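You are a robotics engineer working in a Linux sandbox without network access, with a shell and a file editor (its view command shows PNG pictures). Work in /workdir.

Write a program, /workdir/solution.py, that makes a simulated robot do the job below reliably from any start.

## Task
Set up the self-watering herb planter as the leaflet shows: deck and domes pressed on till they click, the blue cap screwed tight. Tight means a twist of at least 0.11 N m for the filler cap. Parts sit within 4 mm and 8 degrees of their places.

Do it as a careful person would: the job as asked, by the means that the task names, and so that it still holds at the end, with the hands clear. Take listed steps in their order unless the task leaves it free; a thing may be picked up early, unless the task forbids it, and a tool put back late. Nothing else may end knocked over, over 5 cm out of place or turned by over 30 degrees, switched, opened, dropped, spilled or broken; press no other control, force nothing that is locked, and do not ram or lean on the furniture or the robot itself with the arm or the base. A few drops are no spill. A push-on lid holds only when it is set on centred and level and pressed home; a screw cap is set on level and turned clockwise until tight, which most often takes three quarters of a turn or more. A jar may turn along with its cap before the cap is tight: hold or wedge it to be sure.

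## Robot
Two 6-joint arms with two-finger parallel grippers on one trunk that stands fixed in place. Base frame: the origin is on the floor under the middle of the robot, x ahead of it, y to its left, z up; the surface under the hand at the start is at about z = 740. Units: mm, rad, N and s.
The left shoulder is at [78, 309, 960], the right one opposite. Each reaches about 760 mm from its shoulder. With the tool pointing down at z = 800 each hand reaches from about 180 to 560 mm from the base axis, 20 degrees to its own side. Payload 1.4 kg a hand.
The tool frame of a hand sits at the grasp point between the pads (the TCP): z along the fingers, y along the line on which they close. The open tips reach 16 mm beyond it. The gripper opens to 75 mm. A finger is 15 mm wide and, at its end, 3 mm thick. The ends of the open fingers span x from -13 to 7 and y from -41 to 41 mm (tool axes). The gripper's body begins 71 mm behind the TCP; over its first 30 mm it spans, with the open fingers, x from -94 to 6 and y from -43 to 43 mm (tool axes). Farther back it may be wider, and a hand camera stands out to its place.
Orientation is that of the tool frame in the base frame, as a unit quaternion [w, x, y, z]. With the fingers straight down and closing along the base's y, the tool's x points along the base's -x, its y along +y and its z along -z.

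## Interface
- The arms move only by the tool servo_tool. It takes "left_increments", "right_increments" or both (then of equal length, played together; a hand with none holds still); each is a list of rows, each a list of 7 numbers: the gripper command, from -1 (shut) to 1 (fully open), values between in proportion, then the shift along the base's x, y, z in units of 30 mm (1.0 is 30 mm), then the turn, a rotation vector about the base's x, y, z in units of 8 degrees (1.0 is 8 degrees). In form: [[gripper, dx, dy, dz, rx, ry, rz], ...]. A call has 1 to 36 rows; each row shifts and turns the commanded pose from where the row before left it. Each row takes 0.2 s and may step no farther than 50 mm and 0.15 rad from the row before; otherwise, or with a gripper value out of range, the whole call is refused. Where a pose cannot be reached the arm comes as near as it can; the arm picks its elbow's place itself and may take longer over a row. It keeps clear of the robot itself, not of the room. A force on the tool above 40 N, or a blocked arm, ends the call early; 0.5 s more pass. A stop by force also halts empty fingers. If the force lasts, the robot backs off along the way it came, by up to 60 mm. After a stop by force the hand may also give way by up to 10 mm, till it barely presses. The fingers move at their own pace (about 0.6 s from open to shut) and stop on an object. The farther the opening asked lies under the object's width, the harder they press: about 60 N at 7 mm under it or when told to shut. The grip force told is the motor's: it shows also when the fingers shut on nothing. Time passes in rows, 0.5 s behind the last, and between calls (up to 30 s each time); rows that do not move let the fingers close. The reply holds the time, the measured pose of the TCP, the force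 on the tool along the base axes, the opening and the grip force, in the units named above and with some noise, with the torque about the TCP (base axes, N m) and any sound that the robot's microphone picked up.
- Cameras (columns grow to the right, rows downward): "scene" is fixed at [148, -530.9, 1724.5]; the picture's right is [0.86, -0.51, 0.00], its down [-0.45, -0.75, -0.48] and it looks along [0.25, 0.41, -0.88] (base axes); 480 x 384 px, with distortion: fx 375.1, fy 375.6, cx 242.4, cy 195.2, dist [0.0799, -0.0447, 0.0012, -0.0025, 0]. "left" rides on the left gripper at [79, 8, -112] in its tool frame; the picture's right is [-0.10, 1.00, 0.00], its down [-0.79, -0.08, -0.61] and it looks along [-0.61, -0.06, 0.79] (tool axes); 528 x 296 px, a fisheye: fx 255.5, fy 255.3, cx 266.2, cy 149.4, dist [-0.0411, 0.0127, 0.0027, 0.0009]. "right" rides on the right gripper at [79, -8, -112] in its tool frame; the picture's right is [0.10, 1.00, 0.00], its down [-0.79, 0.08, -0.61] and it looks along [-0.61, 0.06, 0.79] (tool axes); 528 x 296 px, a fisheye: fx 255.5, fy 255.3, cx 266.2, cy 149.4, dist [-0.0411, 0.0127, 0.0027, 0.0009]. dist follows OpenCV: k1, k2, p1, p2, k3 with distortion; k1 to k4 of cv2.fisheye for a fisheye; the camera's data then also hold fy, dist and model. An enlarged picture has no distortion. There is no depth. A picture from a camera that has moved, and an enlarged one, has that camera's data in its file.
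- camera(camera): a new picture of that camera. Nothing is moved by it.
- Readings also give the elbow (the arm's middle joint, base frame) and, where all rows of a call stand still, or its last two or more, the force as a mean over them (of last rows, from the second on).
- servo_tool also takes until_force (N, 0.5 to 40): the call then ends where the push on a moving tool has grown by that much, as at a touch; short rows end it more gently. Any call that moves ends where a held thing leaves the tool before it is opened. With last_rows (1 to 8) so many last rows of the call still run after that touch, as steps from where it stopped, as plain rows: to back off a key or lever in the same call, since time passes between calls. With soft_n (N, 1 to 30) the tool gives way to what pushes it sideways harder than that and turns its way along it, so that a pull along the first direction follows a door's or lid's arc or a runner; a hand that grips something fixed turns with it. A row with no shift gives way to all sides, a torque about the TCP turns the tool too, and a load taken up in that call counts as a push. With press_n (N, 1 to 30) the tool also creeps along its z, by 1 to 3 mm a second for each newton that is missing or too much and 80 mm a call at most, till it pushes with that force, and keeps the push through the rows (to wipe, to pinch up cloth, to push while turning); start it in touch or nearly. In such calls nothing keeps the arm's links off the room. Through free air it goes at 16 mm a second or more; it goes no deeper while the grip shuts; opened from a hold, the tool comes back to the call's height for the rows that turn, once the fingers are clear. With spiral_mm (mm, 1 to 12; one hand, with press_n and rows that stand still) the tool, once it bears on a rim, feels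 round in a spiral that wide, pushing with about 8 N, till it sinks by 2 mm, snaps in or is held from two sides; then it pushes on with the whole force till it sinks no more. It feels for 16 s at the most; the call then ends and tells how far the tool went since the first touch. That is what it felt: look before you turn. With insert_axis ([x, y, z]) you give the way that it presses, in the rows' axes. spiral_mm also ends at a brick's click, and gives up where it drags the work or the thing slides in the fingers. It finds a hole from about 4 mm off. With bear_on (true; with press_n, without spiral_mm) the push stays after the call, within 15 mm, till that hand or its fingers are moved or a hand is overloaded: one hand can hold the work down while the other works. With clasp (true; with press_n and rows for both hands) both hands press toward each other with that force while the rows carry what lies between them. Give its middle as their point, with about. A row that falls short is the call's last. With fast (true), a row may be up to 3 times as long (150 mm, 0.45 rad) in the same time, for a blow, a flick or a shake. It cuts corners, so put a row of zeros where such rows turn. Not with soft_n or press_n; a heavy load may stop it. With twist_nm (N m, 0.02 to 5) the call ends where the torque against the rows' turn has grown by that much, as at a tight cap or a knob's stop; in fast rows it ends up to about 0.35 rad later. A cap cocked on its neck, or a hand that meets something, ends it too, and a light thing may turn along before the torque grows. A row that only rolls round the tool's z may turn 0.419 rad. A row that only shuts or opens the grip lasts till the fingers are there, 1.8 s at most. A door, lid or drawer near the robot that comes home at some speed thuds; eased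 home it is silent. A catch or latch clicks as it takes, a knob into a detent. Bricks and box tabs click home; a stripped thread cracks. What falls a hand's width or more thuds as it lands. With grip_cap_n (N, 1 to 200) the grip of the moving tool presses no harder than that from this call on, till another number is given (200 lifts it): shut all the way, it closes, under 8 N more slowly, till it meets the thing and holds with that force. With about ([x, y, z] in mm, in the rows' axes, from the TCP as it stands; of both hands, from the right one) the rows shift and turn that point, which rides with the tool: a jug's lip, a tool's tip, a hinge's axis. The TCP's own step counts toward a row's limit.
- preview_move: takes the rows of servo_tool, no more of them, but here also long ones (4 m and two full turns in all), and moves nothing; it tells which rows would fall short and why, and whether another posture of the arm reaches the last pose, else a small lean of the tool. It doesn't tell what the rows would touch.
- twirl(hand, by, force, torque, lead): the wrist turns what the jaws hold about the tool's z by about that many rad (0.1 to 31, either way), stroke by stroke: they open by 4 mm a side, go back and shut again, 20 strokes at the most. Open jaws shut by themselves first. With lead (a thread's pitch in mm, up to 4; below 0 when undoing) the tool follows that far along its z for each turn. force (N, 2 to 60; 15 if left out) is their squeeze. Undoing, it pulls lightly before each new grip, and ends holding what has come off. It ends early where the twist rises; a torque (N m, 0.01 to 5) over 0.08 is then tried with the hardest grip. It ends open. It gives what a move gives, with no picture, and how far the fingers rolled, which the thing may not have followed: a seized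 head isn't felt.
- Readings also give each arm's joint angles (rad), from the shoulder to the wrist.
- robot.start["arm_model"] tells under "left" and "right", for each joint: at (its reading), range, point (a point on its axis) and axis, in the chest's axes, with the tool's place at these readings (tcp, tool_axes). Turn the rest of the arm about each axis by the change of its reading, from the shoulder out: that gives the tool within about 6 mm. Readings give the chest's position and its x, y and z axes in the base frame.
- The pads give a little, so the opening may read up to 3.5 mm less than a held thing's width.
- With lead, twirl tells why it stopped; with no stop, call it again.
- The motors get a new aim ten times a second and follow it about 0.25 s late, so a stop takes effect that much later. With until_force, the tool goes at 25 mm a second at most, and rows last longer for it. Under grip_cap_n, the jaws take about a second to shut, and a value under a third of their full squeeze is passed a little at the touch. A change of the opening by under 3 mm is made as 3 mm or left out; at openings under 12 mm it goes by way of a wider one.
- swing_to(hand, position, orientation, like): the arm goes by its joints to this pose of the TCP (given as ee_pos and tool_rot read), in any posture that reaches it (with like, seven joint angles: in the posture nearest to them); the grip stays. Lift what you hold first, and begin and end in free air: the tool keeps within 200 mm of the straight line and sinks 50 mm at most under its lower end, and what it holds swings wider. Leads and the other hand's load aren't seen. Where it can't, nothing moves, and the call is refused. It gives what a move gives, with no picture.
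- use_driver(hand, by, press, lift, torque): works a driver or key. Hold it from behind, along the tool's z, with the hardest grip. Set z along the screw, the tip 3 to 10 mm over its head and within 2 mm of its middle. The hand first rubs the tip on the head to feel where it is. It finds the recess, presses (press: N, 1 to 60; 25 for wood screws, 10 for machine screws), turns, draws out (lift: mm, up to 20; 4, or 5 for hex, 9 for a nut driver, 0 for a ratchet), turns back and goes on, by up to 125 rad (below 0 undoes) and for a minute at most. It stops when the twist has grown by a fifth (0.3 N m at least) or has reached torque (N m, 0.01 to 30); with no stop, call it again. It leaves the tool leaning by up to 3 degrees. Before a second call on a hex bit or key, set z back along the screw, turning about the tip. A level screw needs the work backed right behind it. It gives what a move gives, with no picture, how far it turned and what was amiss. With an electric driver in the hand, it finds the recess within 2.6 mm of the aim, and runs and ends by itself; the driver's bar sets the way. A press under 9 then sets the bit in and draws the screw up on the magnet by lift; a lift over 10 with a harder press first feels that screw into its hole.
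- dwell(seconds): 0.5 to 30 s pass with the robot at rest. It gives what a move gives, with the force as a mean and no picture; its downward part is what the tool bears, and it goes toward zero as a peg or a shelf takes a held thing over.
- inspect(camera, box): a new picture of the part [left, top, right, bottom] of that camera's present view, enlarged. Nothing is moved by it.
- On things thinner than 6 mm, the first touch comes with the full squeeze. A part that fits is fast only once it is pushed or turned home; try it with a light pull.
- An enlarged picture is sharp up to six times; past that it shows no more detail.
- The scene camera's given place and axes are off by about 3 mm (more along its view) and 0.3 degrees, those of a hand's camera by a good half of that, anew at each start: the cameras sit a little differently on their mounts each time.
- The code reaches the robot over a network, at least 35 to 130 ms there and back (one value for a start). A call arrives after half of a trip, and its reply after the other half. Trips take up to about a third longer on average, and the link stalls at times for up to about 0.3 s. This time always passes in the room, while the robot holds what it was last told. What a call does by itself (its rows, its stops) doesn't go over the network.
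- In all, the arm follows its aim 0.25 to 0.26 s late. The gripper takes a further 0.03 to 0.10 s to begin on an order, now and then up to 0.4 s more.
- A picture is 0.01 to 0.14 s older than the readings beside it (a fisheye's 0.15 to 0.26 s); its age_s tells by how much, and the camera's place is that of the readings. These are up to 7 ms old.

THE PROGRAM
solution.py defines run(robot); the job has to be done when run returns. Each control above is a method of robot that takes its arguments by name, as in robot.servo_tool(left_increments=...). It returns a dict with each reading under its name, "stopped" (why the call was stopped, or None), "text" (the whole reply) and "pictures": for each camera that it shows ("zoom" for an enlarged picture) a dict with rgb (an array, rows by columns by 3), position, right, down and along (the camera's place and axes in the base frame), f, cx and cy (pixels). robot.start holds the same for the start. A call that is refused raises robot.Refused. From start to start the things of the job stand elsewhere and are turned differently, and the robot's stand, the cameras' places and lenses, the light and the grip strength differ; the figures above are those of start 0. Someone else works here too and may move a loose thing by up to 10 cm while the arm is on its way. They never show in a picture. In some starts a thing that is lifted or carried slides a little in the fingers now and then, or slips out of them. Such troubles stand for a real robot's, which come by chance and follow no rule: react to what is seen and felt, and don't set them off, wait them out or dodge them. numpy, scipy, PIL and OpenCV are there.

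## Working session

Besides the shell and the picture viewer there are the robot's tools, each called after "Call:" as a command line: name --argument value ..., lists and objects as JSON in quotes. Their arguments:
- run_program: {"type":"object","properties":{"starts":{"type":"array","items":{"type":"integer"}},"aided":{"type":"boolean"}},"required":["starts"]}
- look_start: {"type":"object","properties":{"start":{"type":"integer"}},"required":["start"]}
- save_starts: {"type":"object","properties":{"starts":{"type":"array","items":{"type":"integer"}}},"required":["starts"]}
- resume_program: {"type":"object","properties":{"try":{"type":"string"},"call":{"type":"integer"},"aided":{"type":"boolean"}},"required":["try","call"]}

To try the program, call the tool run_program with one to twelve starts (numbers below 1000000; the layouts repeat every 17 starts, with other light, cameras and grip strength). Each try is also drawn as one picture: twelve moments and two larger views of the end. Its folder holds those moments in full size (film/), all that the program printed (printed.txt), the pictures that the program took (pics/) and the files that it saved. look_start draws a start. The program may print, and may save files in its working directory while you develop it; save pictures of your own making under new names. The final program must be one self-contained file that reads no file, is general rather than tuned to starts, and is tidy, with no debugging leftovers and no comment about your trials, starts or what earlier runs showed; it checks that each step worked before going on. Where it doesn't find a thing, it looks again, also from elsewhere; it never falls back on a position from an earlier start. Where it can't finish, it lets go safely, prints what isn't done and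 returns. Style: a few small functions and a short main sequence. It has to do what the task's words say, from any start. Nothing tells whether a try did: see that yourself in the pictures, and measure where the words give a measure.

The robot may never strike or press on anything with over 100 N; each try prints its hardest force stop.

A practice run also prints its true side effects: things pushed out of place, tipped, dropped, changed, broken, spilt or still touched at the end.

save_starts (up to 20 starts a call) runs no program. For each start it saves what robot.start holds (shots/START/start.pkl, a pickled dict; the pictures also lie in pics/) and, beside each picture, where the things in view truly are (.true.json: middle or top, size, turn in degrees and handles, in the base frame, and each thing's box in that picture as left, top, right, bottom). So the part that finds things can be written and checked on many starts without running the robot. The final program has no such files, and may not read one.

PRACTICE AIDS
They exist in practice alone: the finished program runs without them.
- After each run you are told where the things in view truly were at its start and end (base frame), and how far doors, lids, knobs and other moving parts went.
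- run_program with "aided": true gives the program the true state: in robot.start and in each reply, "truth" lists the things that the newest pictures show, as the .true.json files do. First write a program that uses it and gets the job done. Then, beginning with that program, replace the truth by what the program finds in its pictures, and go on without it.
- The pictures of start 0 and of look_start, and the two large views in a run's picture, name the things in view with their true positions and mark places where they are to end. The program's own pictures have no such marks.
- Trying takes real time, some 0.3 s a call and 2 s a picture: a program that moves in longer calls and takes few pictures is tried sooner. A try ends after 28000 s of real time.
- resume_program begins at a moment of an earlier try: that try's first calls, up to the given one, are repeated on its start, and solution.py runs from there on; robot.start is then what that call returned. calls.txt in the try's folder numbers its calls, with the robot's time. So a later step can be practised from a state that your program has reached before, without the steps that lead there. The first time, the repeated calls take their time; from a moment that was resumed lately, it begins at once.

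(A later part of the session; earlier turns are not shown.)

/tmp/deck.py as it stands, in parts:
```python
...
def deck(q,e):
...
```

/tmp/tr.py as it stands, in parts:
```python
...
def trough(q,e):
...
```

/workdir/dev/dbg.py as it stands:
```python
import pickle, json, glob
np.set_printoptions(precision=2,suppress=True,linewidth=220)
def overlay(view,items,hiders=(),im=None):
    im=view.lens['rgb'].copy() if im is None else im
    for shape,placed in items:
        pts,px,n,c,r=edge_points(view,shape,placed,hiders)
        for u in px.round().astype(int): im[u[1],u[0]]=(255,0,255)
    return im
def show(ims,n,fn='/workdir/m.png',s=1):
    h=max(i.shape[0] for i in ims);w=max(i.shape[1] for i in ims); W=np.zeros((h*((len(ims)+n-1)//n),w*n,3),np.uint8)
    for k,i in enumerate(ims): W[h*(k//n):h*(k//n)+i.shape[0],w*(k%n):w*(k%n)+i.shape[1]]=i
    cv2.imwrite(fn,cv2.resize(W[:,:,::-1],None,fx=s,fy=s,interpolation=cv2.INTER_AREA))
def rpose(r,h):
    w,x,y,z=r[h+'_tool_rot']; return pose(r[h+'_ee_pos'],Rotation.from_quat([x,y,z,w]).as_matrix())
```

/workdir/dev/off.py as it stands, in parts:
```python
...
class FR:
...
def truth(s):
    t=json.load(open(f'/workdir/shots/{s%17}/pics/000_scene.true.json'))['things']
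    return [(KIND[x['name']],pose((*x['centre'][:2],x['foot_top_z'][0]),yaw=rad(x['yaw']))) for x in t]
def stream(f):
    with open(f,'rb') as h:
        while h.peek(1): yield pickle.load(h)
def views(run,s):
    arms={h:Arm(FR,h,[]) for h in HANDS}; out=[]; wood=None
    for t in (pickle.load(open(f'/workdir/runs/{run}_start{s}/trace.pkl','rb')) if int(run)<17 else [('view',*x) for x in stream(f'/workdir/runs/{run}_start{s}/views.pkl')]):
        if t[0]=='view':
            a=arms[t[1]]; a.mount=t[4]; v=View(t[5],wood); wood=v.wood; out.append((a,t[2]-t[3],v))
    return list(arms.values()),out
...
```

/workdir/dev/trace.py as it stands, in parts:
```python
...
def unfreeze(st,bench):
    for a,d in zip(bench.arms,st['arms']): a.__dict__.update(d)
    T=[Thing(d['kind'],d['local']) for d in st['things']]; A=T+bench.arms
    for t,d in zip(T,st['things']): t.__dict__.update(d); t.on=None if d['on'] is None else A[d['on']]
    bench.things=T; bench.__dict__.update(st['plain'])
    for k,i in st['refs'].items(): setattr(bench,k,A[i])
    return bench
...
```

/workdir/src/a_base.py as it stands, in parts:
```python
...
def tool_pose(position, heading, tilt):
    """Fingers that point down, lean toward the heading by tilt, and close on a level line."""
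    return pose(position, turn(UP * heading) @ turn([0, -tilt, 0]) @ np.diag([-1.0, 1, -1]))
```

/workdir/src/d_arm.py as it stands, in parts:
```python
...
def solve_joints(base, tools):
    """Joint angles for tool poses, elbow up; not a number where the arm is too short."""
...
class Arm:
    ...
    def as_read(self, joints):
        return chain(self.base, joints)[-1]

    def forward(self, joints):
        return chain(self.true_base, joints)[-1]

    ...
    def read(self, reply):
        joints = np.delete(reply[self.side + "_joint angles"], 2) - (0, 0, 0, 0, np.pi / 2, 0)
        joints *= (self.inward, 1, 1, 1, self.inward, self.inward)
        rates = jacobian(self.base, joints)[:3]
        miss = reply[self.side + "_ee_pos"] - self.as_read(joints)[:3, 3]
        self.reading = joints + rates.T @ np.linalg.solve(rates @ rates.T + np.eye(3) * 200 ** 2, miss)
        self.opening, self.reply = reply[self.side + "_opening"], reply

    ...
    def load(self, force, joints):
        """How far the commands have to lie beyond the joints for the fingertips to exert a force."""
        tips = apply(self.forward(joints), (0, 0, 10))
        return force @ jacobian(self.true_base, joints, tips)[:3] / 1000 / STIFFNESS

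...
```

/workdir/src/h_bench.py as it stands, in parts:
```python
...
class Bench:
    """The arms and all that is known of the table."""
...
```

```bash
cd /workdir && cat src/i_handle.py src/z_main.py
```

```text
# ---------------------------------------------------------------- taking and putting

SQUEEZE = {"deck": 200, "cup": 40, **dict.fromkeys(MARKERS, 50)}
DECK_WEIGHT = 1.6
# How far above its seat a part that is caught loosely at first begins to fit closely.
SNUG = {"deck": 7.0, "dome": 12.0}
# How far beside and above its seat a part may be seen when it is in.
SEATED = {"deck": (3.8, 4.6), "cap": (5.0, 2.8)}
HELD, SLID, SWUNG = (0.7, 0.7, 1.5, 0.02, 0.02, 0.015), (2, 2, 9, 0.01, 0.01, 0.015), (5, 5, 9, 0.15, 0.15, 0.05)
# Where to aim, try by try: outward and sideways from the middle of a hole.
AIMS = np.array([(0.7, 0), (-0.8, 0), (2.2, 0), (0.7, -2), (0.7, 2)])
# The wrist gives way outward, so parts that would wedge at the far edge are set on the near one.
SHORT_OF = {"deck": 2.2, "cup": 2.0, **dict.fromkeys(MARKERS, 1.8)}


def spot_part(bench, arm, thing):
    """Finds a part that should be before the hand; tells whether it is where it was thought to be."""
    view = bench.look(arm)
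    if thing.on is not None:
        bench.sight([view], thing.root, ROUGHLY, 14, 30)
    expected = thing.place
    if (bench.sight([view], thing, ROUGHLY, 12, 35)
            and bench.sight([bench.look_at(arm, thing)], thing, NEARLY, 6, 12, 0.6)):
        trace("say", "spot", thing.kind, gap(expected, thing.place) * (1, 1, 1, 57, 57, 57))  # DEV
        return norm(gap(expected, thing.place)[:3]) < 20 and lean(expected, thing.place) < 0.2
    thing.place = expected
    bench.find(thing)
    return False


def approach(bench, thing, grasp):
    """Brings the open fingers to a part; tells whether it was where it was thought to be."""
    arm = grasp.arm
    arm.opening_asked = min(grasp.width + 20, OPEN)
    bench.travel(arm, grasp.backed(raised(thing.aimed_at @ grasp.hold, thing.mouth)))
    if not spot_part(bench, arm, thing):
        return False
    arm.glide(grasp.backed(thing.aimed_at @ grasp.hold, 0.35), thing.aimed_at @ grasp.hold)
    return True


def close_on(bench, thing, grasp, force):
    """Brings the open fingers round a part that is just before them and shuts them; tells whether they hold it."""
    arm = grasp.arm
    for attempt in range(3):
        bench.sight([bench.look_at(arm, thing)], thing, NEARLY, 6, 12)
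        goal = thing.aimed_at @ grasp.hold
        miss = (inv(arm.place) @ goal)[:3, 3]
        trace("say", "  at", attempt, miss)  # DEV
        if abs(miss[2]) < 2.7 and norm(miss[:2]) < 5 or attempt == 2:
            break
        arm.glide(grasp.backed(goal, 0.25), goal, speed=8)
    if abs(miss[2]) > 6 or norm(miss[:2]) > 8:
        return False
    if thing.lying:
        arm.dip(arm.place, thing.place @ grasp.hold, 1.5)
    elif norm(miss[:2]) > 1.2:
        arm.trim(arm.place, goal, arm.place[:3, 2])
    arm.grip(0, force)
    trace("say", "  grip", arm.opening, arm.reply[arm.side + "_gripper_force"], (inv(arm.place) @ goal)[:3, 3])  # DEV
    return -4.5 < arm.opening - grasp.width < 2


def take(bench, thing, grasp):
    """Picks up a part; tells whether that worked."""
    arm = grasp.arm
    if not approach(bench, thing, grasp):
        return False
    if not close_on(bench, thing, grasp, SQUEEZE.get(thing.kind, 20)):
        let_go(grasp)
        return False
    for other in bench.things:
        if other.on is thing:
            other.hand_to(thing.on)
    thing.hand_to(arm)
    thing.local[1, 3] -= (thing.local @ grasp.hold)[1, 3]
    thing.grasp, arm.holding, arm.burden = grasp, True, DECK_WEIGHT * (thing is bench.deck)
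    arm.glide(raised(arm.place, thing.mouth + LIFT), free=False)
    return True


def let_go(grasp):
    """Opens the fingers and backs off."""
    arm = grasp.arm
    arm.holding, arm.burden = False, 0.0
    arm.relax()
    if arm.opening_asked < grasp.width:
        arm.grip(max(arm.opening, grasp.width) + 9)
    with suppress(OutOfReach):
        arm.glide(grasp.backed(arm.place, 0.3), grasp.backed(arm.place))


def check_hold(bench, thing, views):
    """Corrects the pose of a held part by the simplest account that suits the pictures: it is as it was, slid or swung."""
    swung = [thing.on.place @ turned_about(10 * UP, (0, angle, 0)) @ thing.local for angle in (-0.6, -0.3, 0.3, 0.6)]
    for account in ((HELD, 4, 0, 0.7), (SLID, 10, 25, 0.7), (SWUNG, 12, 25, 0.8), (HELD, 4, 0, 0.56), (SWUNG, 12, 25, 0.62, swung)):
        if bench.sight(views, thing, *account):
            return
    trace("say", "  held not seen")  # DEV


def see_both(bench, thing, spot, first=False):
    """Looks at the held part and at what it is to go onto; tells whether the latter was seen."""
    arm = thing.on
    wide = bench.look(arm)
    close = [] if thing.kind == "deck" else [bench.look_at(arm, thing, raised(spot.place, spot.mouth)[:3, 3])]
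    check_hold(bench, thing, close or [wide])
    if spot.on is None:
        return True
    if first:
        spot.root.place = levelled(spot.root.place, TABLE)
        bench.sight([wide], spot.root, ROUGHLY, 14, 35)
    seen = bench.sight([wide] + close, spot.root, NEARLY, 6)
    if spot.on is not spot.root and not first:
        bench.sight(close, spot.on, (1.5, 1.5, 1, 0.01, 0.01, 0.01), 3)
    return seen


def offset(spot, thing):
    """Where a thing is from a spot, in the room's axes."""
    return thing.place[:3, 3] - spot.place[:3, 3]


def over(spot, thing, height):
    """The tool's pose that has the held thing so high over a spot."""
    return raised(spot.place, height) @ inv(thing.local)


def slip_in(bench, thing, spot, attempt):
    """One try at putting the held part into or onto what takes it; tells whether it got to its seat."""
    arm, snug, is_deck = thing.on, min(SNUG.get(thing.kind, 99), spot.mouth), thing is bench.deck
    height, radius = spot.mouth if offset(spot, thing)[2] > snug + 8 else snug, 120 if is_deck else 18
    arm.glide(over(spot, thing, height + 12), over(spot, thing, height + 6), speed=9)
    see_both(bench, thing, spot)
    tell("over", spot, thing)  # DEV
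    if height > snug:
        arm.trim(thing.place, spot.place, UP, radius)
        arm.glide(over(spot, thing, snug + 5), speed=5, free=False)
        see_both(bench, thing, spot)
        tell("near", spot, thing)  # DEV
    sideways, aim = arm.place[:3, 1] * (1, 1, 0), AIMS[attempt] - (SHORT_OF.get(thing.kind, 0), 0)
    target = pose(np.cross(sideways, UP) * aim[0] + sideways * aim[1]) @ spot.place
    arm.dip(thing.place, raised(target, snug), 8.5, radius)
    tell("in", spot, thing)  # DEV
    if offset(spot, thing)[2] > snug - 4:
        arm.rub(thing.place, raised(target, offset(spot, thing)[2] - 5.5), 0.025 * is_deck)
        tell("rub", spot, thing)  # DEV
    if snug > 8 and offset(spot, thing)[2] < snug - 4:
        arm.glide(raised(arm.place, -1 - max(offset(spot, thing)[2], 0)), speed=5, push=2.0)
        tell("down", spot, thing)  # DEV
    if thing.kind in ("deck", "dome", "cap", *MARKERS):
        arm.relax()
        see_both(bench, thing, spot)
        tell("seen", spot, thing)  # DEV
    miss, (beside, above) = offset(spot, thing), SEATED.get(thing.kind, (5.0, 5.5))
    return norm(miss[:2]) < beside + attempt and miss[2] < above


def stands_on(bench, arm, thing, seat):
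    """Looks whether a part that was let go is on its seat; if not, finds where it is instead."""
    if seat.on is not None:
        bench.sight([bench.look(arm)], seat.root, NEARLY, 6)
    view = bench.look_at(arm, thing)
    if not any(bench.sight([view], thing, *wide, 0.65) for wide in ((NEARLY, 6, 12), (SWUNG, 14, 40))):
        tell("unseen", seat, thing)  # DEV
        bench.find(thing)
        return False
    tell("left", seat, thing)  # DEV
    sight, miss = seat.place[:3, 3] - view.camera[:3, 3], offset(seat, thing)
    if norm(np.cross(miss, sight)) > 5 * norm(sight) or norm(miss) > 7.5 or lean(seat.place, thing.place) > 0.13:
        return False
    thing.local = seat.local
    return True


def come_over(bench, thing, spot):
    """Carries the held part to above a spot; tells whether both are still as they were thought to be."""
    grasp, expected = thing.grasp, spot.place
    bench.travel(grasp.arm, grasp.backed(over(spot, thing, spot.mouth), 0.8))
    if not see_both(bench, thing, spot, True):
        bench.find(spot.root)
        return False
    slid = gap(inv(grasp.hold), thing.local)
    trace("say", "  held", slid * (1, 1, 1, 57, 57, 57))  # DEV
    return norm(slid[:3]) < 7 and norm(slid[3:]) < 0.13 and norm(gap(expected, spot.place)[:3]) < 30


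def lower(bench, thing, spot):
    """Sets the held part down on a spot, or into it; tells whether it got there."""
    if spot.mouth:
        return any(slip_in(bench, thing, spot, attempt) for attempt in range(len(AIMS)))
    thing.on.glide(over(spot, thing, 14), over(spot, thing, 4), speed=9)
    thing.on.dip(thing.place, spot.place, 3)
    tell("down", spot, thing)  # DEV
    return True


def release(thing, spot):
    """Lets go of a part that should be at a spot; gives the seat that it should sink to."""
    grasp, seat = thing.grasp, Thing(thing.kind, raised(spot.local, -spot.fall), spot.on)
    thing.grasp, thing.on, thing.local, thing.mouth = None, spot.on, seat.local, spot.mouth
    let_go(grasp)
    return seat


def bring(bench, thing, goals):
    """Brings a part to one of the goals, setting it down on the way where one grasp will not do."""
    shun = 0.0
    for attempt in range(12):
        if bench.robot.t > 2300 and not thing.grasp: raise Trouble("late")  # DEV
        grasp, spot = next_move(bench.arms, thing, goals, rests_for(bench, thing, goals[0]), bench.blocks(thing), shun,
                                partial(bench.chance.uniform, 0, max(attempt - 1, 0)))
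        trace("say", "==", thing.kind, thing.place[:3, 3], grasp.arm.side, round(np.degrees(grasp.tilt)), grasp.width, "to", spot.place[:3, 3], TR[-1][2])  # DEV
        shun = 0.0
        try:
            if (thing.grasp or take(bench, thing, grasp)) and come_over(bench, thing, spot):
                if not lower(bench, thing, spot):
                    shun = 10.0
                    grasp.arm.glide(over(spot, thing, spot.mouth + 12), free=False)
                elif stands_on(bench, grasp.arm, thing, release(thing, spot)) and spot in goals:
                    return
        except Dropped:
            trace("say", "DROPPED", thing.place[:3, 3])  # DEV
            fell = thing.place
            release(thing, Thing(thing.kind, fell, None, 22.0) if thing is bench.deck else spot)
            bench.find(thing, fell[:3, 3])
        except OutOfReach:
            trace("say", "REACH")  # DEV
            shun = 3.0 * bool(thing.grasp)
    raise Trouble(f"the {thing.kind} would not go to its place")


def table_spots(bench, thing, near, count):
    """Free places for a part on the table, the nearest to a point first."""
    inner = cv2.erode(bench.table.astype(np.uint8), np.ones((19, 19))) > 0
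    points = at_height(GRID[::13, ::13][inner[::13, ::13]], 1)
    points = points[clearances(points, bench.blocks(thing, bench.things[0])).min(1) > SHAPES[thing.kind].radius + 28]
    return [pose(point - UP) for point in points[np.argsort(norm(points - near, axis=1))[:count]]]


def rests_for(bench, thing, goal):
    """Where a part may be set down for a new grasp."""
    kind, between = thing.kind, (thing.place[:3, 3] + goal.place[:3, 3]) * (0.4, 0.5, 0.5)
    if kind == "deck":
        spots = [Thing(kind, pose((x, y, 0)) @ bench.deck_home @ pose(yaw=rad(angle + end)))
                 for x in (0, 25, 55) for y in (0, 40) for angle in (-24, -12, 0, 12, 24) for end in (0, 180)]
    elif kind in MARKERS:
        spots = [Thing(kind, pose((x, SLOT_Y, TOP)), bench.trough, 14.0) for x in CUP_X]
    else:
        spots = [Thing(kind, place) for place in table_spots(bench, thing, between, 20)]
    if kind in ("wick", "float") and not bench.deck.fitted:
        spots += [Thing(kind, pose((x, y, DECK_TOP)), bench.deck)
                  for x, y in ((-65, -22), (5, -22), (75, -15), (78, 30), (-65, 38), (-133, 30), (-133, -25))]
    if kind != "deck" and (thing.lying or thing.grasp):
        spots += [Thing(kind, place @ side) for place in table_spots(bench, thing, between, 12)[::3]
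                  for side in lying_poses(kind, 12)]
    blocks = bench.blocks(thing)
    return [spot for spot in spots if room_for(raised(spot.place, spot.mouth + 9)[None], part_balls(kind), blocks).min() > 7]


# ---------------------------------------------------------------- pressing and screwing

SLANT = 0.18
# The cap's pitch, a twist well over what makes it tight, and a squeeze at which the fingers slip at about that twist.
PITCH, TIGHT, CAP_SQUEEZE = 3.0, 0.2, 12


def snapped(bench):
    return bench.sounds[-1:] == ["snap"]


def press(bench, thing, rise, forces):
    """Pushes with the shut fingers on the top of a part of the planter, ever harder; tells whether it clicked.

    The push leans outward, which is easier on the arm; it aims at the part's underside, which lies rise lower."""
    button = Thing("button", pose(apply(inv(bench.trough.place) @ thing.place, (0, 0, rise + 6))), bench.trough)
    grasps = all_grasps(bench.arms, "button")
    costs, turns = best_turns(grasps, button, bench.blocks(), False)
    k = (costs + [3 * abs(grasp.tilt - 0.25) for grasp in grasps]).argmin()
    grasp, arm, button.local = grasps[k], grasps[k].arm, button.local @ turns[k] @ pose((-0.7 * SLANT * rise, 0, 0))
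    trace("say", "== press", button.local[:3, 3], arm.side, round(np.degrees(grasp.tilt)), costs[k])  # DEV
    for force in forces:
        arm.opening_asked = 0
        bench.travel(arm, grasp.backed(button.place @ grasp.hold, 0.6))
        if not bench.sight([bench.look(arm)], bench.trough, ROUGHLY, 14, 35):
            bench.find(bench.trough)
            continue
        arm.glide(button.place @ grasp.hold, speed=9)
        arm.dip(arm.place @ inv(grasp.hold), raised(button.place, -6), 4)
        trace("say", "  touch", (inv(button.place) @ arm.place @ inv(grasp.hold))[:3, 3])  # DEV
        arm.bear(force * (SLANT * button.place[:3, 0] - UP))
        trace("say", "  bear", force, (inv(button.place) @ arm.place @ inv(grasp.hold))[:3, 3])  # DEV
        arm.glide(grasp.backed(arm.place, 0.6), free=False)
        if snapped(bench):
            break
    return snapped(bench)


def widest_sweep(bench, cap):
    """The grasp that turns the cap farthest with ease, the cap's turn to begin at, and how far it goes."""
    options, turns, blocks = [], spins("cap"), bench.blocks(cap)
    for grasp in all_grasps(bench.arms, "cap"):
        costs = grasp.strain(cap.place @ turns, 0, True, blocks)
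        for steps in (4, 6, 8, 10):
            worst = np.max([np.roll(costs, k) for k in range(steps + 1)], axis=0)
            options.append((worst.min() + 10 / steps, len(options), grasp, turns[worst.argmin()], rad(10 * steps)))
    trace("say", "== screw", cap.place[:3, 3], min(options)[2].arm.side, round(np.degrees(min(options)[2].tilt)), f"{min(options)[0]:.1f}/{np.degrees(min(options)[4]):.0f}/{min(options)[2].short}")  # DEV
    return min(options)[2:]


def stroke(cap, grasp, sweep):
    """Turns the gripped cap clockwise and brings the open fingers back; gives how far they went."""
    arm, begin, held = grasp.arm, levelled(cap.place, cap.place[2, 3]), inv(cap.place) @ grasp.arm.place
    held[:3, :3] = grasp.hold[:3, :3]
    path = arm.solve(begin @ spin(2, -np.linspace(0, sweep, 21)[1:]) @ held)
    path, arm.burden = np.vstack([arm.joints, path[np.isfinite(path).all(1)]]), -2.0
    free = arm.follow(path, 23.0, free=False, twist_nm=TIGHT)
    turned = -gap(begin @ held, arm.place)[5]
    twist = STIFFNESS[5] * (path[-1] - arm.joints)[5] if free else np.inf  # DEV
    trace("say", "  stroke", round(np.degrees(turned)), twist, cap.local[2, 3] - TOP, np.degrees(lean(cap.place, np.eye(4))), np.degrees(yaw_of(cap.root.place)), arm.reply[arm.side + "_moment"][2])  # DEV
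    arm.burden = 0.0
    arm.relax()
    arm.grip(grasp.width + 20)
    arm.glide(*(begin @ spin(2, -np.linspace(turned, 0, 8)) @ grasp.hold), speed=35)
    return turned if free else sweep


def stalled(angles, heights):
    """Whether the cap is down and has all but ceased to sink over the last turn of the fingers."""
    last = np.array(angles) >= angles[-1] - 7.3
    if last.all() or np.median(heights[-3:]) > 3.2:
        return False
    return -theilslopes(np.array(heights)[last], np.array(angles)[last])[0] * 2 * np.pi < 0.4 * PITCH


def tighten(bench, cap):
    """Turns the cap stroke by stroke till it stalls and the fingers slip on it; tells whether it came to that."""
    grasp, start, sweep = widest_sweep(bench, cap)
    cap.local, angles, heights = cap.local @ start, [0.0], []
    there, tight = approach(bench, cap, grasp), False
    while there and not tight and len(angles) * sweep < 11 * np.pi and close_on(bench, cap, grasp, CAP_SQUEEZE):
        heights.append(cap.local[2, 3] - TOP)
        tight = stalled(angles, heights)
        angles.append(angles[-1] + stroke(cap, grasp, sweep))
        bench.sight([bench.look(grasp.arm)], bench.trough, ROUGHLY, 8)
    let_go(grasp)
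    return tight


# ---------------------------------------------------------------- the job

def fit(bench, kind, position, mouth, on=None, fall=0.0):
    """Brings the nearest loose part of a kind to a position on the trough, or on another part."""
    goal = Thing(kind, pose(position), on or bench.trough, mouth, fall)
    if not bench.loose(kind):
        bench.things.append(Thing(kind, pose((0, 0, TABLE))))
        bench.find(bench.things[-1], goal.place[:3, 3])
    thing = min(bench.loose(kind), key=lambda part: norm(offset(goal, part)))
    bring(bench, thing, [goal])
    thing.fitted = True
    return thing


def click_on(bench, kind, position, mouth, on, forces):
    """Sets a part on and presses it till it clicks; sets it on anew if it will not."""
    for _ in range(3):
        bench.sounds.clear()
        thing = fit(bench, kind, position, mouth, on)
        if snapped(bench) or press(bench, thing, DECK_TOP if kind == "deck" else SHAPES[kind].height, forces):
            return
        thing.fitted = False
    raise Trouble(f"the {kind} would not click")


def clear_behind(bench):
    """Brings forward the parts that the growing planter would put out of reach."""
    planter = [Thing("deck", pose((0, 0, DECK_Z)), bench.trough)]
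    for kind, height in (("cup", TOP - 28), ("pellet", TOP - 23), ("dome", TOP + 3), ("cap", None)):
        planter += [Thing(kind, pose((x, CUP_Y, height)), bench.trough) for x in CUP_X if height]
        for thing in bench.loose(kind):
            grasps, blocks = all_grasps(bench.arms, kind), bench.blocks(thing)
            now, later = (best_turns(grasps, thing, both, True)[0].min()
                          for both in (blocks, np.vstack([blocks, blocks_of(planter)])))
            trace("behind", kind, now, later)  # DEV
            if later > now + 3:
                spots = table_spots(bench, thing, thing.place[:3, 3] * (0.7, 1, 1), 40)
                bring(bench, thing, [Thing(kind, spot) for spot in spots
                                     if min(norm((spot - big.place)[:2, 3]) for big in (bench.deck, bench.trough)) > 235])


def set_wicks(bench):
    for x in CUP_X:
        fit(bench, "wick", (x, CUP_Y, FLOOR), 14)


def set_float(bench):
    fit(bench, "float", (*FLOAT_XY, FLOOR), 22)


def set_deck(bench):
    clear_behind(bench)
    click_on(bench, "deck", (0, 0, DECK_Z), 22, bench.trough, (20, 26, 32))


def set_cups(bench):
    for x in CUP_X:
        fit(bench, "cup", (x, CUP_Y, TOP - 28), 28)


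def set_pellets(bench):
    for cup in bench.fitted("cup"):
        fit(bench, "pellet", (0, 0, 16), 27, cup, 11)


def set_domes(bench):
    for cup in bench.fitted("cup"):
        click_on(bench, "dome", (0, 0, 31), 21, cup, (20, 24, 28))


def set_markers(bench):
    rack = np.mean([thing.place[:3, 3] for thing in bench.loose("rack") or [bench.trough]], axis=0)
    for kind, x in sorted(zip(MARKERS, CUP_X), key=lambda slot: -norm(apply(bench.trough.place, (slot[1], 0, 0)) - rack)):
        fit(bench, kind, (x, SLOT_Y, TOP), 14)


def set_cap(bench):
    cap = None
    for _ in range(4):
        if cap is None or cap.on is None or norm(cap.local[:2, 3] - NECK_XY) > 9:
            cap = fit(bench, "cap", (*NECK_XY, TOP + 6.5), 5.5)
            cap.mouth = 0.0
        cap.fitted = tighten(bench, cap)
        if cap.fitted:
            return
    raise Trouble("the cap would not get tight")


def clear_off(bench):
    """Sets down on the table what a hand still holds, and takes the hands away."""
    for thing in bench.things:
        if thing.grasp:
            bring(bench, thing, rests_for(bench, thing, thing))
    if bench.active:
        bench.park(bench.active)


STEPS = {"finding the parts": Bench.survey, "wicks": set_wicks, "float": set_float, "deck": set_deck, "cups": set_cups,
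         "pellets": set_pellets, "domes": set_domes, "markers": set_markers, "cap": set_cap}


def run(robot):
    bench, to_do = Bench(robot), list(STEPS)
    bench, to_do = resumed(robot, bench, to_do)  # DEV
    try:
        while to_do:
            snap(bench, to_do)  # DEV
            guarded(STEPS[to_do[0]], bench)  # DEV
            if 0: STEPS[to_do[0]](bench)
            to_do.pop(0)
    except Trouble as trouble:
        print(f"Not done: {', '.join(to_do)} ({trouble}).")
    with suppress(Trouble):
        clear_off(bench)
    dump()  # DEV
```

```bash
cd /workdir && cat src/a_base.py src/f_parts.py dev/trace.py dev/off.py
```

```text
"""Sets up the self-watering herb planter in the order of its leaflet.

The scene camera tells roughly where the parts are. Every grasp and every fit is then steered by the
hand's own camera, by matching outlines of the parts' known shapes, since the arms' readings are off.
Poses are 4 x 4 matrices; a part's origin is the middle of its underside. Units: mm, rad, N.
"""
import re
from contextlib import suppress
from functools import cache, cached_property, partial

import cv2
import numpy as np
from scipy.optimize import least_squares
from scipy.spatial import ConvexHull
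from scipy.spatial.transform import Rotation
from scipy.stats import theilslopes

TABLE = 740.0
UP = np.array([0.0, 0.0, 1.0])
HANDS = ("left", "right")
norm, inv, rad = np.linalg.norm, np.linalg.inv, np.radians


class Trouble(Exception):
    """A step did not work out."""


class OutOfReach(Trouble):
    """An arm cannot get to a pose."""


class Dropped(Trouble):
    """A part is no longer in the hand."""


# ---------------------------------------------------------------- poses

def turn(vector):
    return cv2.Rodrigues(np.asarray(vector, float))[0]


def turn_vector(matrix):
    return Rotation.from_matrix(matrix).as_rotvec()


def pose(position=(0, 0, 0), axes=None, yaw=0.0):
    result = np.eye(4)
    result[:3, :3] = turn(UP * yaw) if axes is None else axes
    result[:3, 3] = position
    return result


def nudge(six):
    return pose(six[:3], turn(six[3:]))


def apply(frame, points):
    return np.asarray(points, float) @ frame[:3, :3].T + frame[:3, 3]


def gap(a, b):
    """Shift and turn, in the outer axes, that lead from pose a to pose b."""
    return np.r_[b[:3, 3] - a[:3, 3], turn_vector(b[:3, :3] @ a[:3, :3].T)]


def raised(frame, height):
    return pose(UP * height) @ frame


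def levelled(frame, height):
    return pose((*frame[:2, 3], height), yaw=yaw_of(frame))


def turned_about(point, vector):
    return pose(point, turn(vector)) @ pose(-point)


def yaw_of(frame):
    return np.arctan2(frame[1, 0], frame[0, 0])


def lean(a, b):
    """Angle between the z axes of two poses."""
    return np.arccos(np.clip(a[:3, 2] @ b[:3, 2], -1, 1))


def tool_pose(position, heading, tilt):
    """Fingers that point down, lean toward the heading by tilt, and close on a level line."""
    return pose(position, turn(UP * heading) @ turn([0, -tilt, 0]) @ np.diag([-1.0, 1, -1]))




CELL = 4.0
GRID = np.stack(np.meshgrid(np.arange(180, 880, CELL), np.arange(-560, 760, CELL), indexing="ij"), -1)
RACK_Z = 8.0
# What stands out of each part: from height, to height, least and greatest radius.
BULK = {"wick": (0, 40, 5, 5), "float": (0, 17, 9, 9), "cup": (0, 43, 19, 25), "pellet": (0, 47, 16, 16),
        "dome": (0, 43, 23, 24), "cap": (0, 17, 17, 18), **{name: (32, 52, 4, 18) for name in MARKERS}}
FLAT_BULK = (0, 9, 4, 21)


def at_height(places, height):
    return np.concatenate([places, (np.zeros(places.shape[:-1]) + TABLE + height)[..., None]], -1)


def lying_poses(kind, count):
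    """A part on its side, turned in so many ways, with its bulk over the origin."""
    middle = 34 if kind in MARKERS else np.mean(BULK[kind][:2])
    lying = pose((0, middle, SHAPES[kind].points[:, 1].max()), turn([np.pi / 2, 0, 0]))
    return spin(2, np.arange(count) * 2 * np.pi / count) @ lying


def seen_at(view, image, points):
    """A mask's values at points in the room; nothing where they are out of sight."""
    local = apply(inv(view.camera), points)
    pixels = project(view.lens, local)
    inside = (local[..., 2] > 10) & (pixels > 0).all(-1) & (pixels < view.size - 1).all(-1)
    return sample(image * view.clear, pixels) * inside


def table_top(views):
    """Which cells lie on the table."""
    wood = sum(seen_at(view, view.mask("wood"), at_height(GRID, 0)) for view in views) > 1.5
    _, labels, stats, _ = cv2.connectedComponentsWithStats(wood.astype(np.uint8))
    cells = np.argwhere(labels == 1 + stats[1:, cv2.CC_STAT_AREA].argmax())[:, ::-1].astype(np.int32)
    return cv2.fillConvexPoly(np.zeros(wood.shape, np.uint8), cv2.convexHull(cells), 1) > 0


def evidence(view, kind, bulk, floor=0.0):
    """For each cell of the table how much the view speaks for or against a part of that bulk on the floor there."""
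    low, high, least, most = bulk
    middles, mask, wood = at_height(GRID, floor + (low + high) / 2), view.mask(kind), view.mask("wood")
    distance = norm(middles - view.camera[:3, 3], axis=-1)
    score = -seen_at(view, cv2.erode(wood, np.ones((5, 5))), middles)
    hit = seen_at(view, mask, middles) > 0.3
    away = (middles[hit] - view.camera[:3, 3]) * (1, 1, 0)
    away /= norm(away, axis=1)[:, None] + 1e-9
    ways = np.stack([away, -away, np.cross(away, UP), np.cross(UP, away)])
    rises = np.array([1, -1, 0, 0])[:, None, None] * UP * (high - low) / 2
    inner = seen_at(view, mask, middles[hit] + 0.65 * (rises + least * ways)).mean(0)
    around = middles[hit] + 1.1 * rises + (most + 2 + 3 * distance[hit, None] / view.lens["f"]) * ways
    score[hit] = (inner * (1 - seen_at(view, mask, around).mean(0))) ** 2
    score[hit] *= 0.3 + 0.7 * seen_at(view, wood, around).max(0)
    return score * np.minimum(350 / distance, 1) ** 2


def peaks(score, apart, least=0.15):
    """The best cells of a score, each with its score, that lie apart."""
    score, found = cv2.GaussianBlur(score.astype(np.float32), (0, 0), 0.7), []
    while score.max() > least and len(found) < 8:
        place = GRID[np.unravel_index(score.argmax(), score.shape)]
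        found.append((place, score.max()))
        score[norm(GRID - place, axis=-1) < apart] = 0
    return found


def find_leaflet(views):
    """The pose of the middle of the leaflet's lower edge; its y axis points to the back."""
    points = at_height(GRID, 4)
    white = sum(seen_at(view, view.mask("deck"), points) for view in views)
    wood = sum(seen_at(view, view.mask("wood"), points) for view in views)
    paper = ((white - 3 * wood) / (white + 3 * wood + 0.5)).astype(np.float32)
    offsets = CELL * np.moveaxis(np.mgrid[-62:63, -62:63], 0, -1)
    found = []
    for yaw in rad(np.arange(-125, -54, 2.5)):
        x, y = np.moveaxis(offsets @ turn(UP * yaw)[:2, :2], -1, 0)
        pattern = 2.0 * ((np.abs(x) < 210) & (y > 0) & (y < 20)) - ((np.abs(x) < 235) & (np.abs(y) < 20))
        score = cv2.filter2D(paper, -1, pattern / np.abs(pattern).sum(), borderType=cv2.BORDER_CONSTANT)
        found.append((score.max(), yaw, *GRID[np.unravel_index(score.argmax(), score.shape)]))
    score, yaw, x, y = max(found)
    trace("leaflet", score)  # DEV
    return pose((x, y, TABLE), yaw=yaw)


def find_holder(views):
    """The pose of the wooden wick holder, going by its row of three holes."""
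    points, yaws, score = at_height(GRID, 15), rad(np.arange(66, 115, 6)), 0
    cells = np.moveaxis(np.indices(GRID.shape[:2])[::-1], 0, -1)
    steps = np.arange(-2, 3)[:, None, None] * 23 / CELL * np.c_[np.sin(yaws), np.cos(yaws)]
    for view in views:
        light = seen_at(view, view.tones[..., 2], points)
        woody = cv2.blur(seen_at(view, view.mask("wood"), points), (7, 7)) > 0.45
        holes = np.minimum(cv2.morphologyEx(light, cv2.MORPH_BLACKHAT, np.ones((5, 5))), 0.8) * woody
        row = sample(cv2.dilate(holes, np.ones((2, 2))), cells + steps[:, :, None, None])
        score += np.maximum(row[::2].min(0) - row[1::2].max(0), 0) ** 2
    k, *cell = np.unravel_index(score.argmax(), score.shape)
    trace("say", "holder", GRID[tuple(cell)], score.max())  # DEV
    return pose((*GRID[tuple(cell)], TABLE), yaw=yaws[k])
import pickle, time as _t
np.set_printoptions(precision=1,suppress=True,linewidth=220)
TR=[]; PICS=[]; LOG=[]
def keep(f,x):
    with open(f,'ab') as h: pickle.dump(x,h)
def plog(*a): LOG.append(' '.join(map(str,a)))
def trace(tag,*a):
    if tag=='sent':
        arm=a[0]; x=[l for l in arm.reply['text'].split('\n') if not l.startswith(('left_','right_','chest','time','right joints','left joints','stops so far'))]
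        if x: plog('   >',arm.side,' | '.join(x)[:260],*(['M',np.array(arm.reply[arm.side+'_moment'])*100] if 'twist' in arm.reply['text'] else []))
        TR.append((tag,arm.side,arm.reply['time'],arm.reading.copy(),arm.reply.get('truth')))
    elif tag=='relax':
        if not a[1]: plog('   > swing refused')
        elif a[0].reply['stopped']: plog('   > swing',a[0].reply['stopped'])
    elif tag=='follow':
        arm,path,way,free=a; TR.append((tag,arm.side,path,way,free,arm.joints,arm.bias.copy(),arm.friction.copy()))
    elif tag=='sighted':
        views,kind,guess,seen,share,hiders,doubt,span,slide=a
        names={id(so):(k,i) for k,sh in SHAPES.items() for i,so in enumerate(sh.covers)}; names.update({id(so):('f',i) for i,so in enumerate(FINGER_PIECES+[PALM])})
        for v in views:
            if not hasattr(v,'n'): v.n=len(PICS); PICS.append(0); keep('pics.pkl',(dict(v.lens,rgb=cv2.imencode('.png',v.lens['rgb'])[1]),v.wood,v.camera))
        TR.append((tag,[v.n for v in views],kind,guess,seen,share,[(names[id(so)],f) for so,f in hiders],doubt,span,slide))
        plog(f'      ~{views[0].n} {kind} {share:.2f}',gap(np.eye(4),inv(guess)@seen)*(1,1,1,57,57,57))
    elif tag=='view': keep('views.pkl',a)
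    else: TR.append((tag,*a))
    if tag=='way' and a[0]<-1: plog('   way',round(float(a[0]),1))
    if tag=='stock': plog('   stock',a[0],a[1],round(float(a[2]),1))
    if tag=='behind' and a[2]>a[1]+1: plog('   stock behind',a[0],'%.1f %.1f'%a[1:])
    if tag=='say': plog(*[np.round(x,2) if isinstance(x,(float,np.floating)) else x for x in a])
class Counting:
    def __init__(s,r,n=0): s.r=r; s.n=n; s.start=r.start; s.Refused=r.Refused; s.t=r.start['time']
    def __getattr__(s,k):
        f=getattr(s.r,k)
        def g(**a):
            s.n+=1; x=f(**a); s.t=x.get('time',s.t); return x
        return g
def resumed(robot,bench,to_do):
    n=0
    if 'STATE' in globals():
        import base64,zlib; st=pickle.loads(zlib.decompress(base64.b64decode(STATE))); n=st['n']; to_do=[k for k in STEPS if k in st['to_do'] or k not in st['all']]; bench=unfreeze(st,bench)
    if 'STOP' in globals(): to_do=to_do[:to_do.index(STOP)+1]
    bench.robot=Counting(robot,n)
    for a in bench.arms: a.robot=bench.robot
    return bench,to_do
def unfreeze(st,bench):
    for a,d in zip(bench.arms,st['arms']): a.__dict__.update(d)
    T=[Thing(d['kind'],d['local']) for d in st['things']]; A=T+bench.arms
    for t,d in zip(T,st['things']): t.__dict__.update(d); t.on=None if d['on'] is None else A[d['on']]
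    bench.things=T; bench.__dict__.update(st['plain'])
    for k,i in st['refs'].items(): setattr(bench,k,A[i])
    return bench
def snap(bench,to_do):
    A=bench.things+bench.arms; ix=lambda o:None if o is None else [i for i,x in enumerate(A) if x is o][0]
    st=dict(n=bench.robot.n,to_do=list(STEPS)[list(STEPS).index(to_do[0]):],all=list(STEPS),arms=[{k:v for k,v in a.__dict__.items() if k not in('robot','lens','reply','sounds')} for a in bench.arms],things=[dict(t.__dict__,grasp=None,on=ix(t.on)) for t in bench.things],
        refs={k:ix(v) for k,v in bench.__dict__.items() if isinstance(v,(Thing,Arm))},plain={k:v for k,v in bench.__dict__.items() if isinstance(v,(np.ndarray,float,int))})
    pickle.dump(st,open(f"snap_{to_do[0].split()[0]}.pkl",'wb')); plog('#####',to_do[0],'call',bench.robot.n,'t',round(bench.robot.t),'cpu',round(_t.process_time())); dump(False)
def dump(all=True):
    open('log.txt','w').write('\n'.join(LOG)+'\n')
    if all: dump_()
def dump_(): pickle.dump(TR,open('trace.pkl','wb'))

def tell(word,spot,thing):
    arm=thing.on if isinstance(thing.on,Arm) else None; o=offset(spot,thing); R=spot.place[:3,:3]
    if thing.kind=='deck' or thing.kind in MARKERS: R=R@turn(UP*np.pi/2)
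    trace('say','  '+word,R.T@o,np.degrees(lean(spot.place,thing.place)))
def guarded(step,bench):
    try: step(bench)
    except Trouble as t:
        print('TROUBLE',step.__name__,t); plog('TROUBLE',step.__name__,t)
        if step.__name__ in('survey','set_deck') or any(t.grasp for t in bench.things): raise
    except Exception:
        import traceback; plog('CRASH',traceback.format_exc()); dump(); raise
import sys,re,ast
for f in sorted(__import__('glob').glob('/workdir/src/[a-y]*.py')): exec(compile(open(f).read(),f,'exec'))
exec(open('/workdir/dev/trace.py').read()); exec(open('/workdir/dev/dbg.py').read())
class FR:
    start=pickle.load(open('/workdir/shots/0/start.pkl','rb'))
KIND={'planter trough':'trough','planter deck':'deck','clay wick':'wick','plant cup':'cup','peat pellet':'pellet','seed dome':'dome','level float':'float','basil marker':'basil','mint marker':'mint','thyme marker':'thyme','filler cap':'cap'}
def truth(s):
    t=json.load(open(f'/workdir/shots/{s%17}/pics/000_scene.true.json'))['things']
    return [(KIND[x['name']],pose((*x['centre'][:2],x['foot_top_z'][0]),yaw=rad(x['yaw']))) for x in t]
def stream(f):
    with open(f,'rb') as h:
        while h.peek(1): yield pickle.load(h)
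def views(run,s):
    arms={h:Arm(FR,h,[]) for h in HANDS}; out=[]; wood=None
    for t in (pickle.load(open(f'/workdir/runs/{run}_start{s}/trace.pkl','rb')) if int(run)<17 else [('view',*x) for x in stream(f'/workdir/runs/{run}_start{s}/views.pkl')]):
        if t[0]=='view':
            a=arms[t[1]]; a.mount=t[4]; v=View(t[5],wood); wood=v.wood; out.append((a,t[2]-t[3],v))
    return list(arms.values()),out
S11=(0,19,3,22,7,26,10,28,32)
def caled(s,run='011'):
    arms,L=views(run,s); P,C=pickle.load(open(f'/tmp/cal{s}.pkl','rb'))
    for a,c in zip(arms,C): a.offsets,a.mount,a.true_base=c
    for a,q,v in L: v.camera=a.forward(q+a.offsets)@a.mount; v.hiders=own_fingers(a.mount,OPEN)
    return arms,[v for a,q,v in L],P
def sights(run,s):
    P=list(stream(f'/workdir/runs/{run}_start{s}/pics.pkl')); P=P[0] if int(run)<17 else P; out=[]; V={}
    def view(n):
        if len(V)>6: V.clear()
        if n not in V:
            l,w,c=P[n]; V[n]=View(dict(l,rgb=cv2.imdecode(l['rgb'],1)),w,True); V[n].camera=c; V[n].n=n
        return V[n]
    class S:
        views=property(lambda self:[view(n) for n in self.ns])
        hiders=property(lambda self:[((FINGER_PIECES+[PALM] if k=='f' else SHAPES[k].covers)[i],f) for (k,i),f in self.h])
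    for t in pickle.load(open(f'/workdir/runs/{run}_start{s}/trace.pkl','rb')):
        if t[0]=='sighted':
            o=S(); _,o.ns,o.kind,o.guess,o.seen,o.share,o.h,o.doubt,o.span,o.slide=t; o.n=o.ns[0]; out.append(o)
    return out
def loaded(s):
    P,L=pickle.load(open(f'/workdir/dev/cal/{s}.pkl','rb')); V=[]
    for l,w,c,m in L:
        v=View(dict(l,rgb=cv2.imdecode(l['rgb'],1)),w,True); v.camera=c; v.hiders=own_fingers(m,OPEN); V.append(v)
    return P,V
S20=(0,19,3,22,7,26,10,28,32,34,35,36,37,38,40,42,43,44,48,49)
```

```bash
cd /workdir && cat /tmp/ed.py; cat > /tmp/t2.py <<'E'
exec(open('/workdir/dev/off.py').read())
import glob
for d in sorted(glob.glob('/workdir/runs/01[78]_start*')):
    s=int(d.split('start')[1])
    try: st=pickle.load(open(d+'/snap_wicks.pkl','rb'))
    except Exception as e: continue
    b=unfreeze(st,Bench(FR)); T=dict(truth(s))
    qs={a.side:[] for a in b.arms}
    for side,r,sl,m,l in stream(d+'/views.pkl'): qs[side].append(r-sl)
    m_all=np.mean([(a.forward(q+a.offsets)-a.as_read(q))[:3,3] for a in b.arms for q in qs[a.side]],0)
    def at(p):
        out=[]
        for a in b.arms:
            o=(p-a.base[:3,3]); q=solve_joints(a.true_base,tool_pose(p,np.arctan2(o[1],o[0]),0.2)); out.append((a.forward(q)-a.as_read(q-a.offsets))[:3,3])
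        return np.mean(out,0)
    print(s,'deck err',(b.deck.place-T['deck'])[:2,3],'trough',(b.trough.place-T['trough'])[:2,3],'all',m_all,'at',at(np.array([300,0,800.])))
E
OMP_NUM_THREADS=1 python /tmp/t2.py
```

```text
def sub(f,a,b):
    f='/workdir/'+(f if '/' in f else [x for x in __import__('glob').glob('src/'+f+'*.py',root_dir='/workdir')][0]); s=open(f).read(); assert s.count(a)==1,(f,s.count(a),a); open(f,'w').write(s.replace(a,b))
def cut(f,a,z,b):
    "replace from a up to (not including) z; z None = end"
    f='/workdir/'+(f if '/' in f else [x for x in __import__('glob').glob('src/'+f+'*.py',root_dir='/workdir')][0]); s=open(f).read(); assert s.count(a)==1,(f,s.count(a),a); i=s.index(a); j=len(s) if z is None else s.index(z,i+1); open(f,'w').write(s[:i]+b+s[j:])
51 deck err [-0.18 -3.01] trough [ 0.69 -4.2 ] all [ 0.1  -3.69 -0.15] at [ 0.78 -4.61 -2.24]
52 deck err [6.17 2.33] trough [5.75 4.1 ] all [4.73 3.87 0.82] at [ 4.46  5.66 -2.62]
53 deck err [-5.49  3.22] trough [-4.48  4.52] all [-2.77  4.09 -1.82] at [-0.91  5.57 -2.36]
54 deck err [-0.57 -4.98] trough [ 0.06 -6.05] all [-1.15 -4.9   0.  ] at [-0.27 -4.87 -3.6 ]
55 deck err [ 2.61 -3.09] trough [ 2.91 -3.87] all [ 2.24 -3.52  0.97] at [ 3.23 -4.89 -1.4 ]
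56 deck err [-4.1  -2.95] trough [-3.71 -6.01] all [-3.66 -4.41 -0.35] at [-2.32 -7.47 -3.07]
57 deck err [ 2.9  -1.38] trough [ 3.07 -0.37] all [ 3.19 -0.19  0.54] at [ 4.22  2.08 -1.59]
58 deck err [ 3.09 -2.33] trough [ 3.81 -4.64] all [ 2.38 -3.69  0.3 ] at [ 3.02 -4.78 -2.66]
59 deck err [ 5.4  -2.18] trough [ 5.28 -3.42] all [ 4.16 -2.9   1.1 ] at [ 3.9  -3.67 -1.67]
60 deck err [-1.09 -2.8 ] trough [-0.73 -3.53] all [-1.26 -2.96  0.01] at [-0.41 -3.65 -2.7 ]
61 deck err [-4.66 -9.45] trough [ -5.19 -14.96] all [ -6.   -12.29  -1.33] at [ -2.26 -15.64  -3.81]
62 deck err [-5.28 -1.25] trough [-4.39 -3.53] all [-4.69 -2.6  -0.88] at [-2.21 -4.17 -4.88]
63 deck err [1.28 5.17] trough [1.05 8.4 ] all [ 1.93  7.58 -0.1 ] at [ 3.06  9.77 -2.62]
64 deck err [-3.93  1.8 ] trough [-3.87  2.87] all [-2.13  3.27 -1.  ] at [-1.08  3.58 -3.24]
65 deck err [-1.4  -5.99] trough [-0.9  -8.93] all [-0.22 -7.23 -1.  ] at [ 0.91 -8.14 -3.65]
66 deck err [-15.17  -2.41] trough [-14.29  -1.52] all [-14.18  -0.97  -2.64] at [-10.03  -0.92  -7.27]
67 deck err [20.4  -9.18] trough [ 21.49 -13.07] all [15.5  -9.91  4.11] at [ 12.72 -10.53  -1.37]
68 deck err [ 0.31 -2.52] trough [ 1.13 -2.88] all [ 0.54 -3.34  0.17] at [ 1.69 -3.99 -2.43]
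71 deck err [-0.92 -4.58] trough [-0.39 -5.83] all [-1.3  -4.98 -1.1 ] at [-0.47 -4.63 -4.37]
72 deck err [ 2.61 -2.12] trough [ 2.94 -2.28] all [ 2.35 -2.74  0.52] at [ 3.21 -4.15 -1.94]
74 deck err [ 1.92 -1.55] trough [ 1.52 -0.48] all [ 2.68 -0.54 -0.14] at [ 3.56  1.6  -2.  ]
77 deck err [-1.45 -3.11] trough [-1.23 -3.96] all [-1.24 -3.26 -0.13] at [-0.3  -4.   -2.72]
78 deck err [-4.33 -9.06] trough [ -5.04 -14.81] all [ -5.74 -12.35  -1.67] at [ -2.01 -15.61  -4.36]
79 deck err [-6.27 -1.16] trough [-5.32 -3.33] all [-5.31 -2.3  -1.86] at [-3.52 -4.   -4.94]
```

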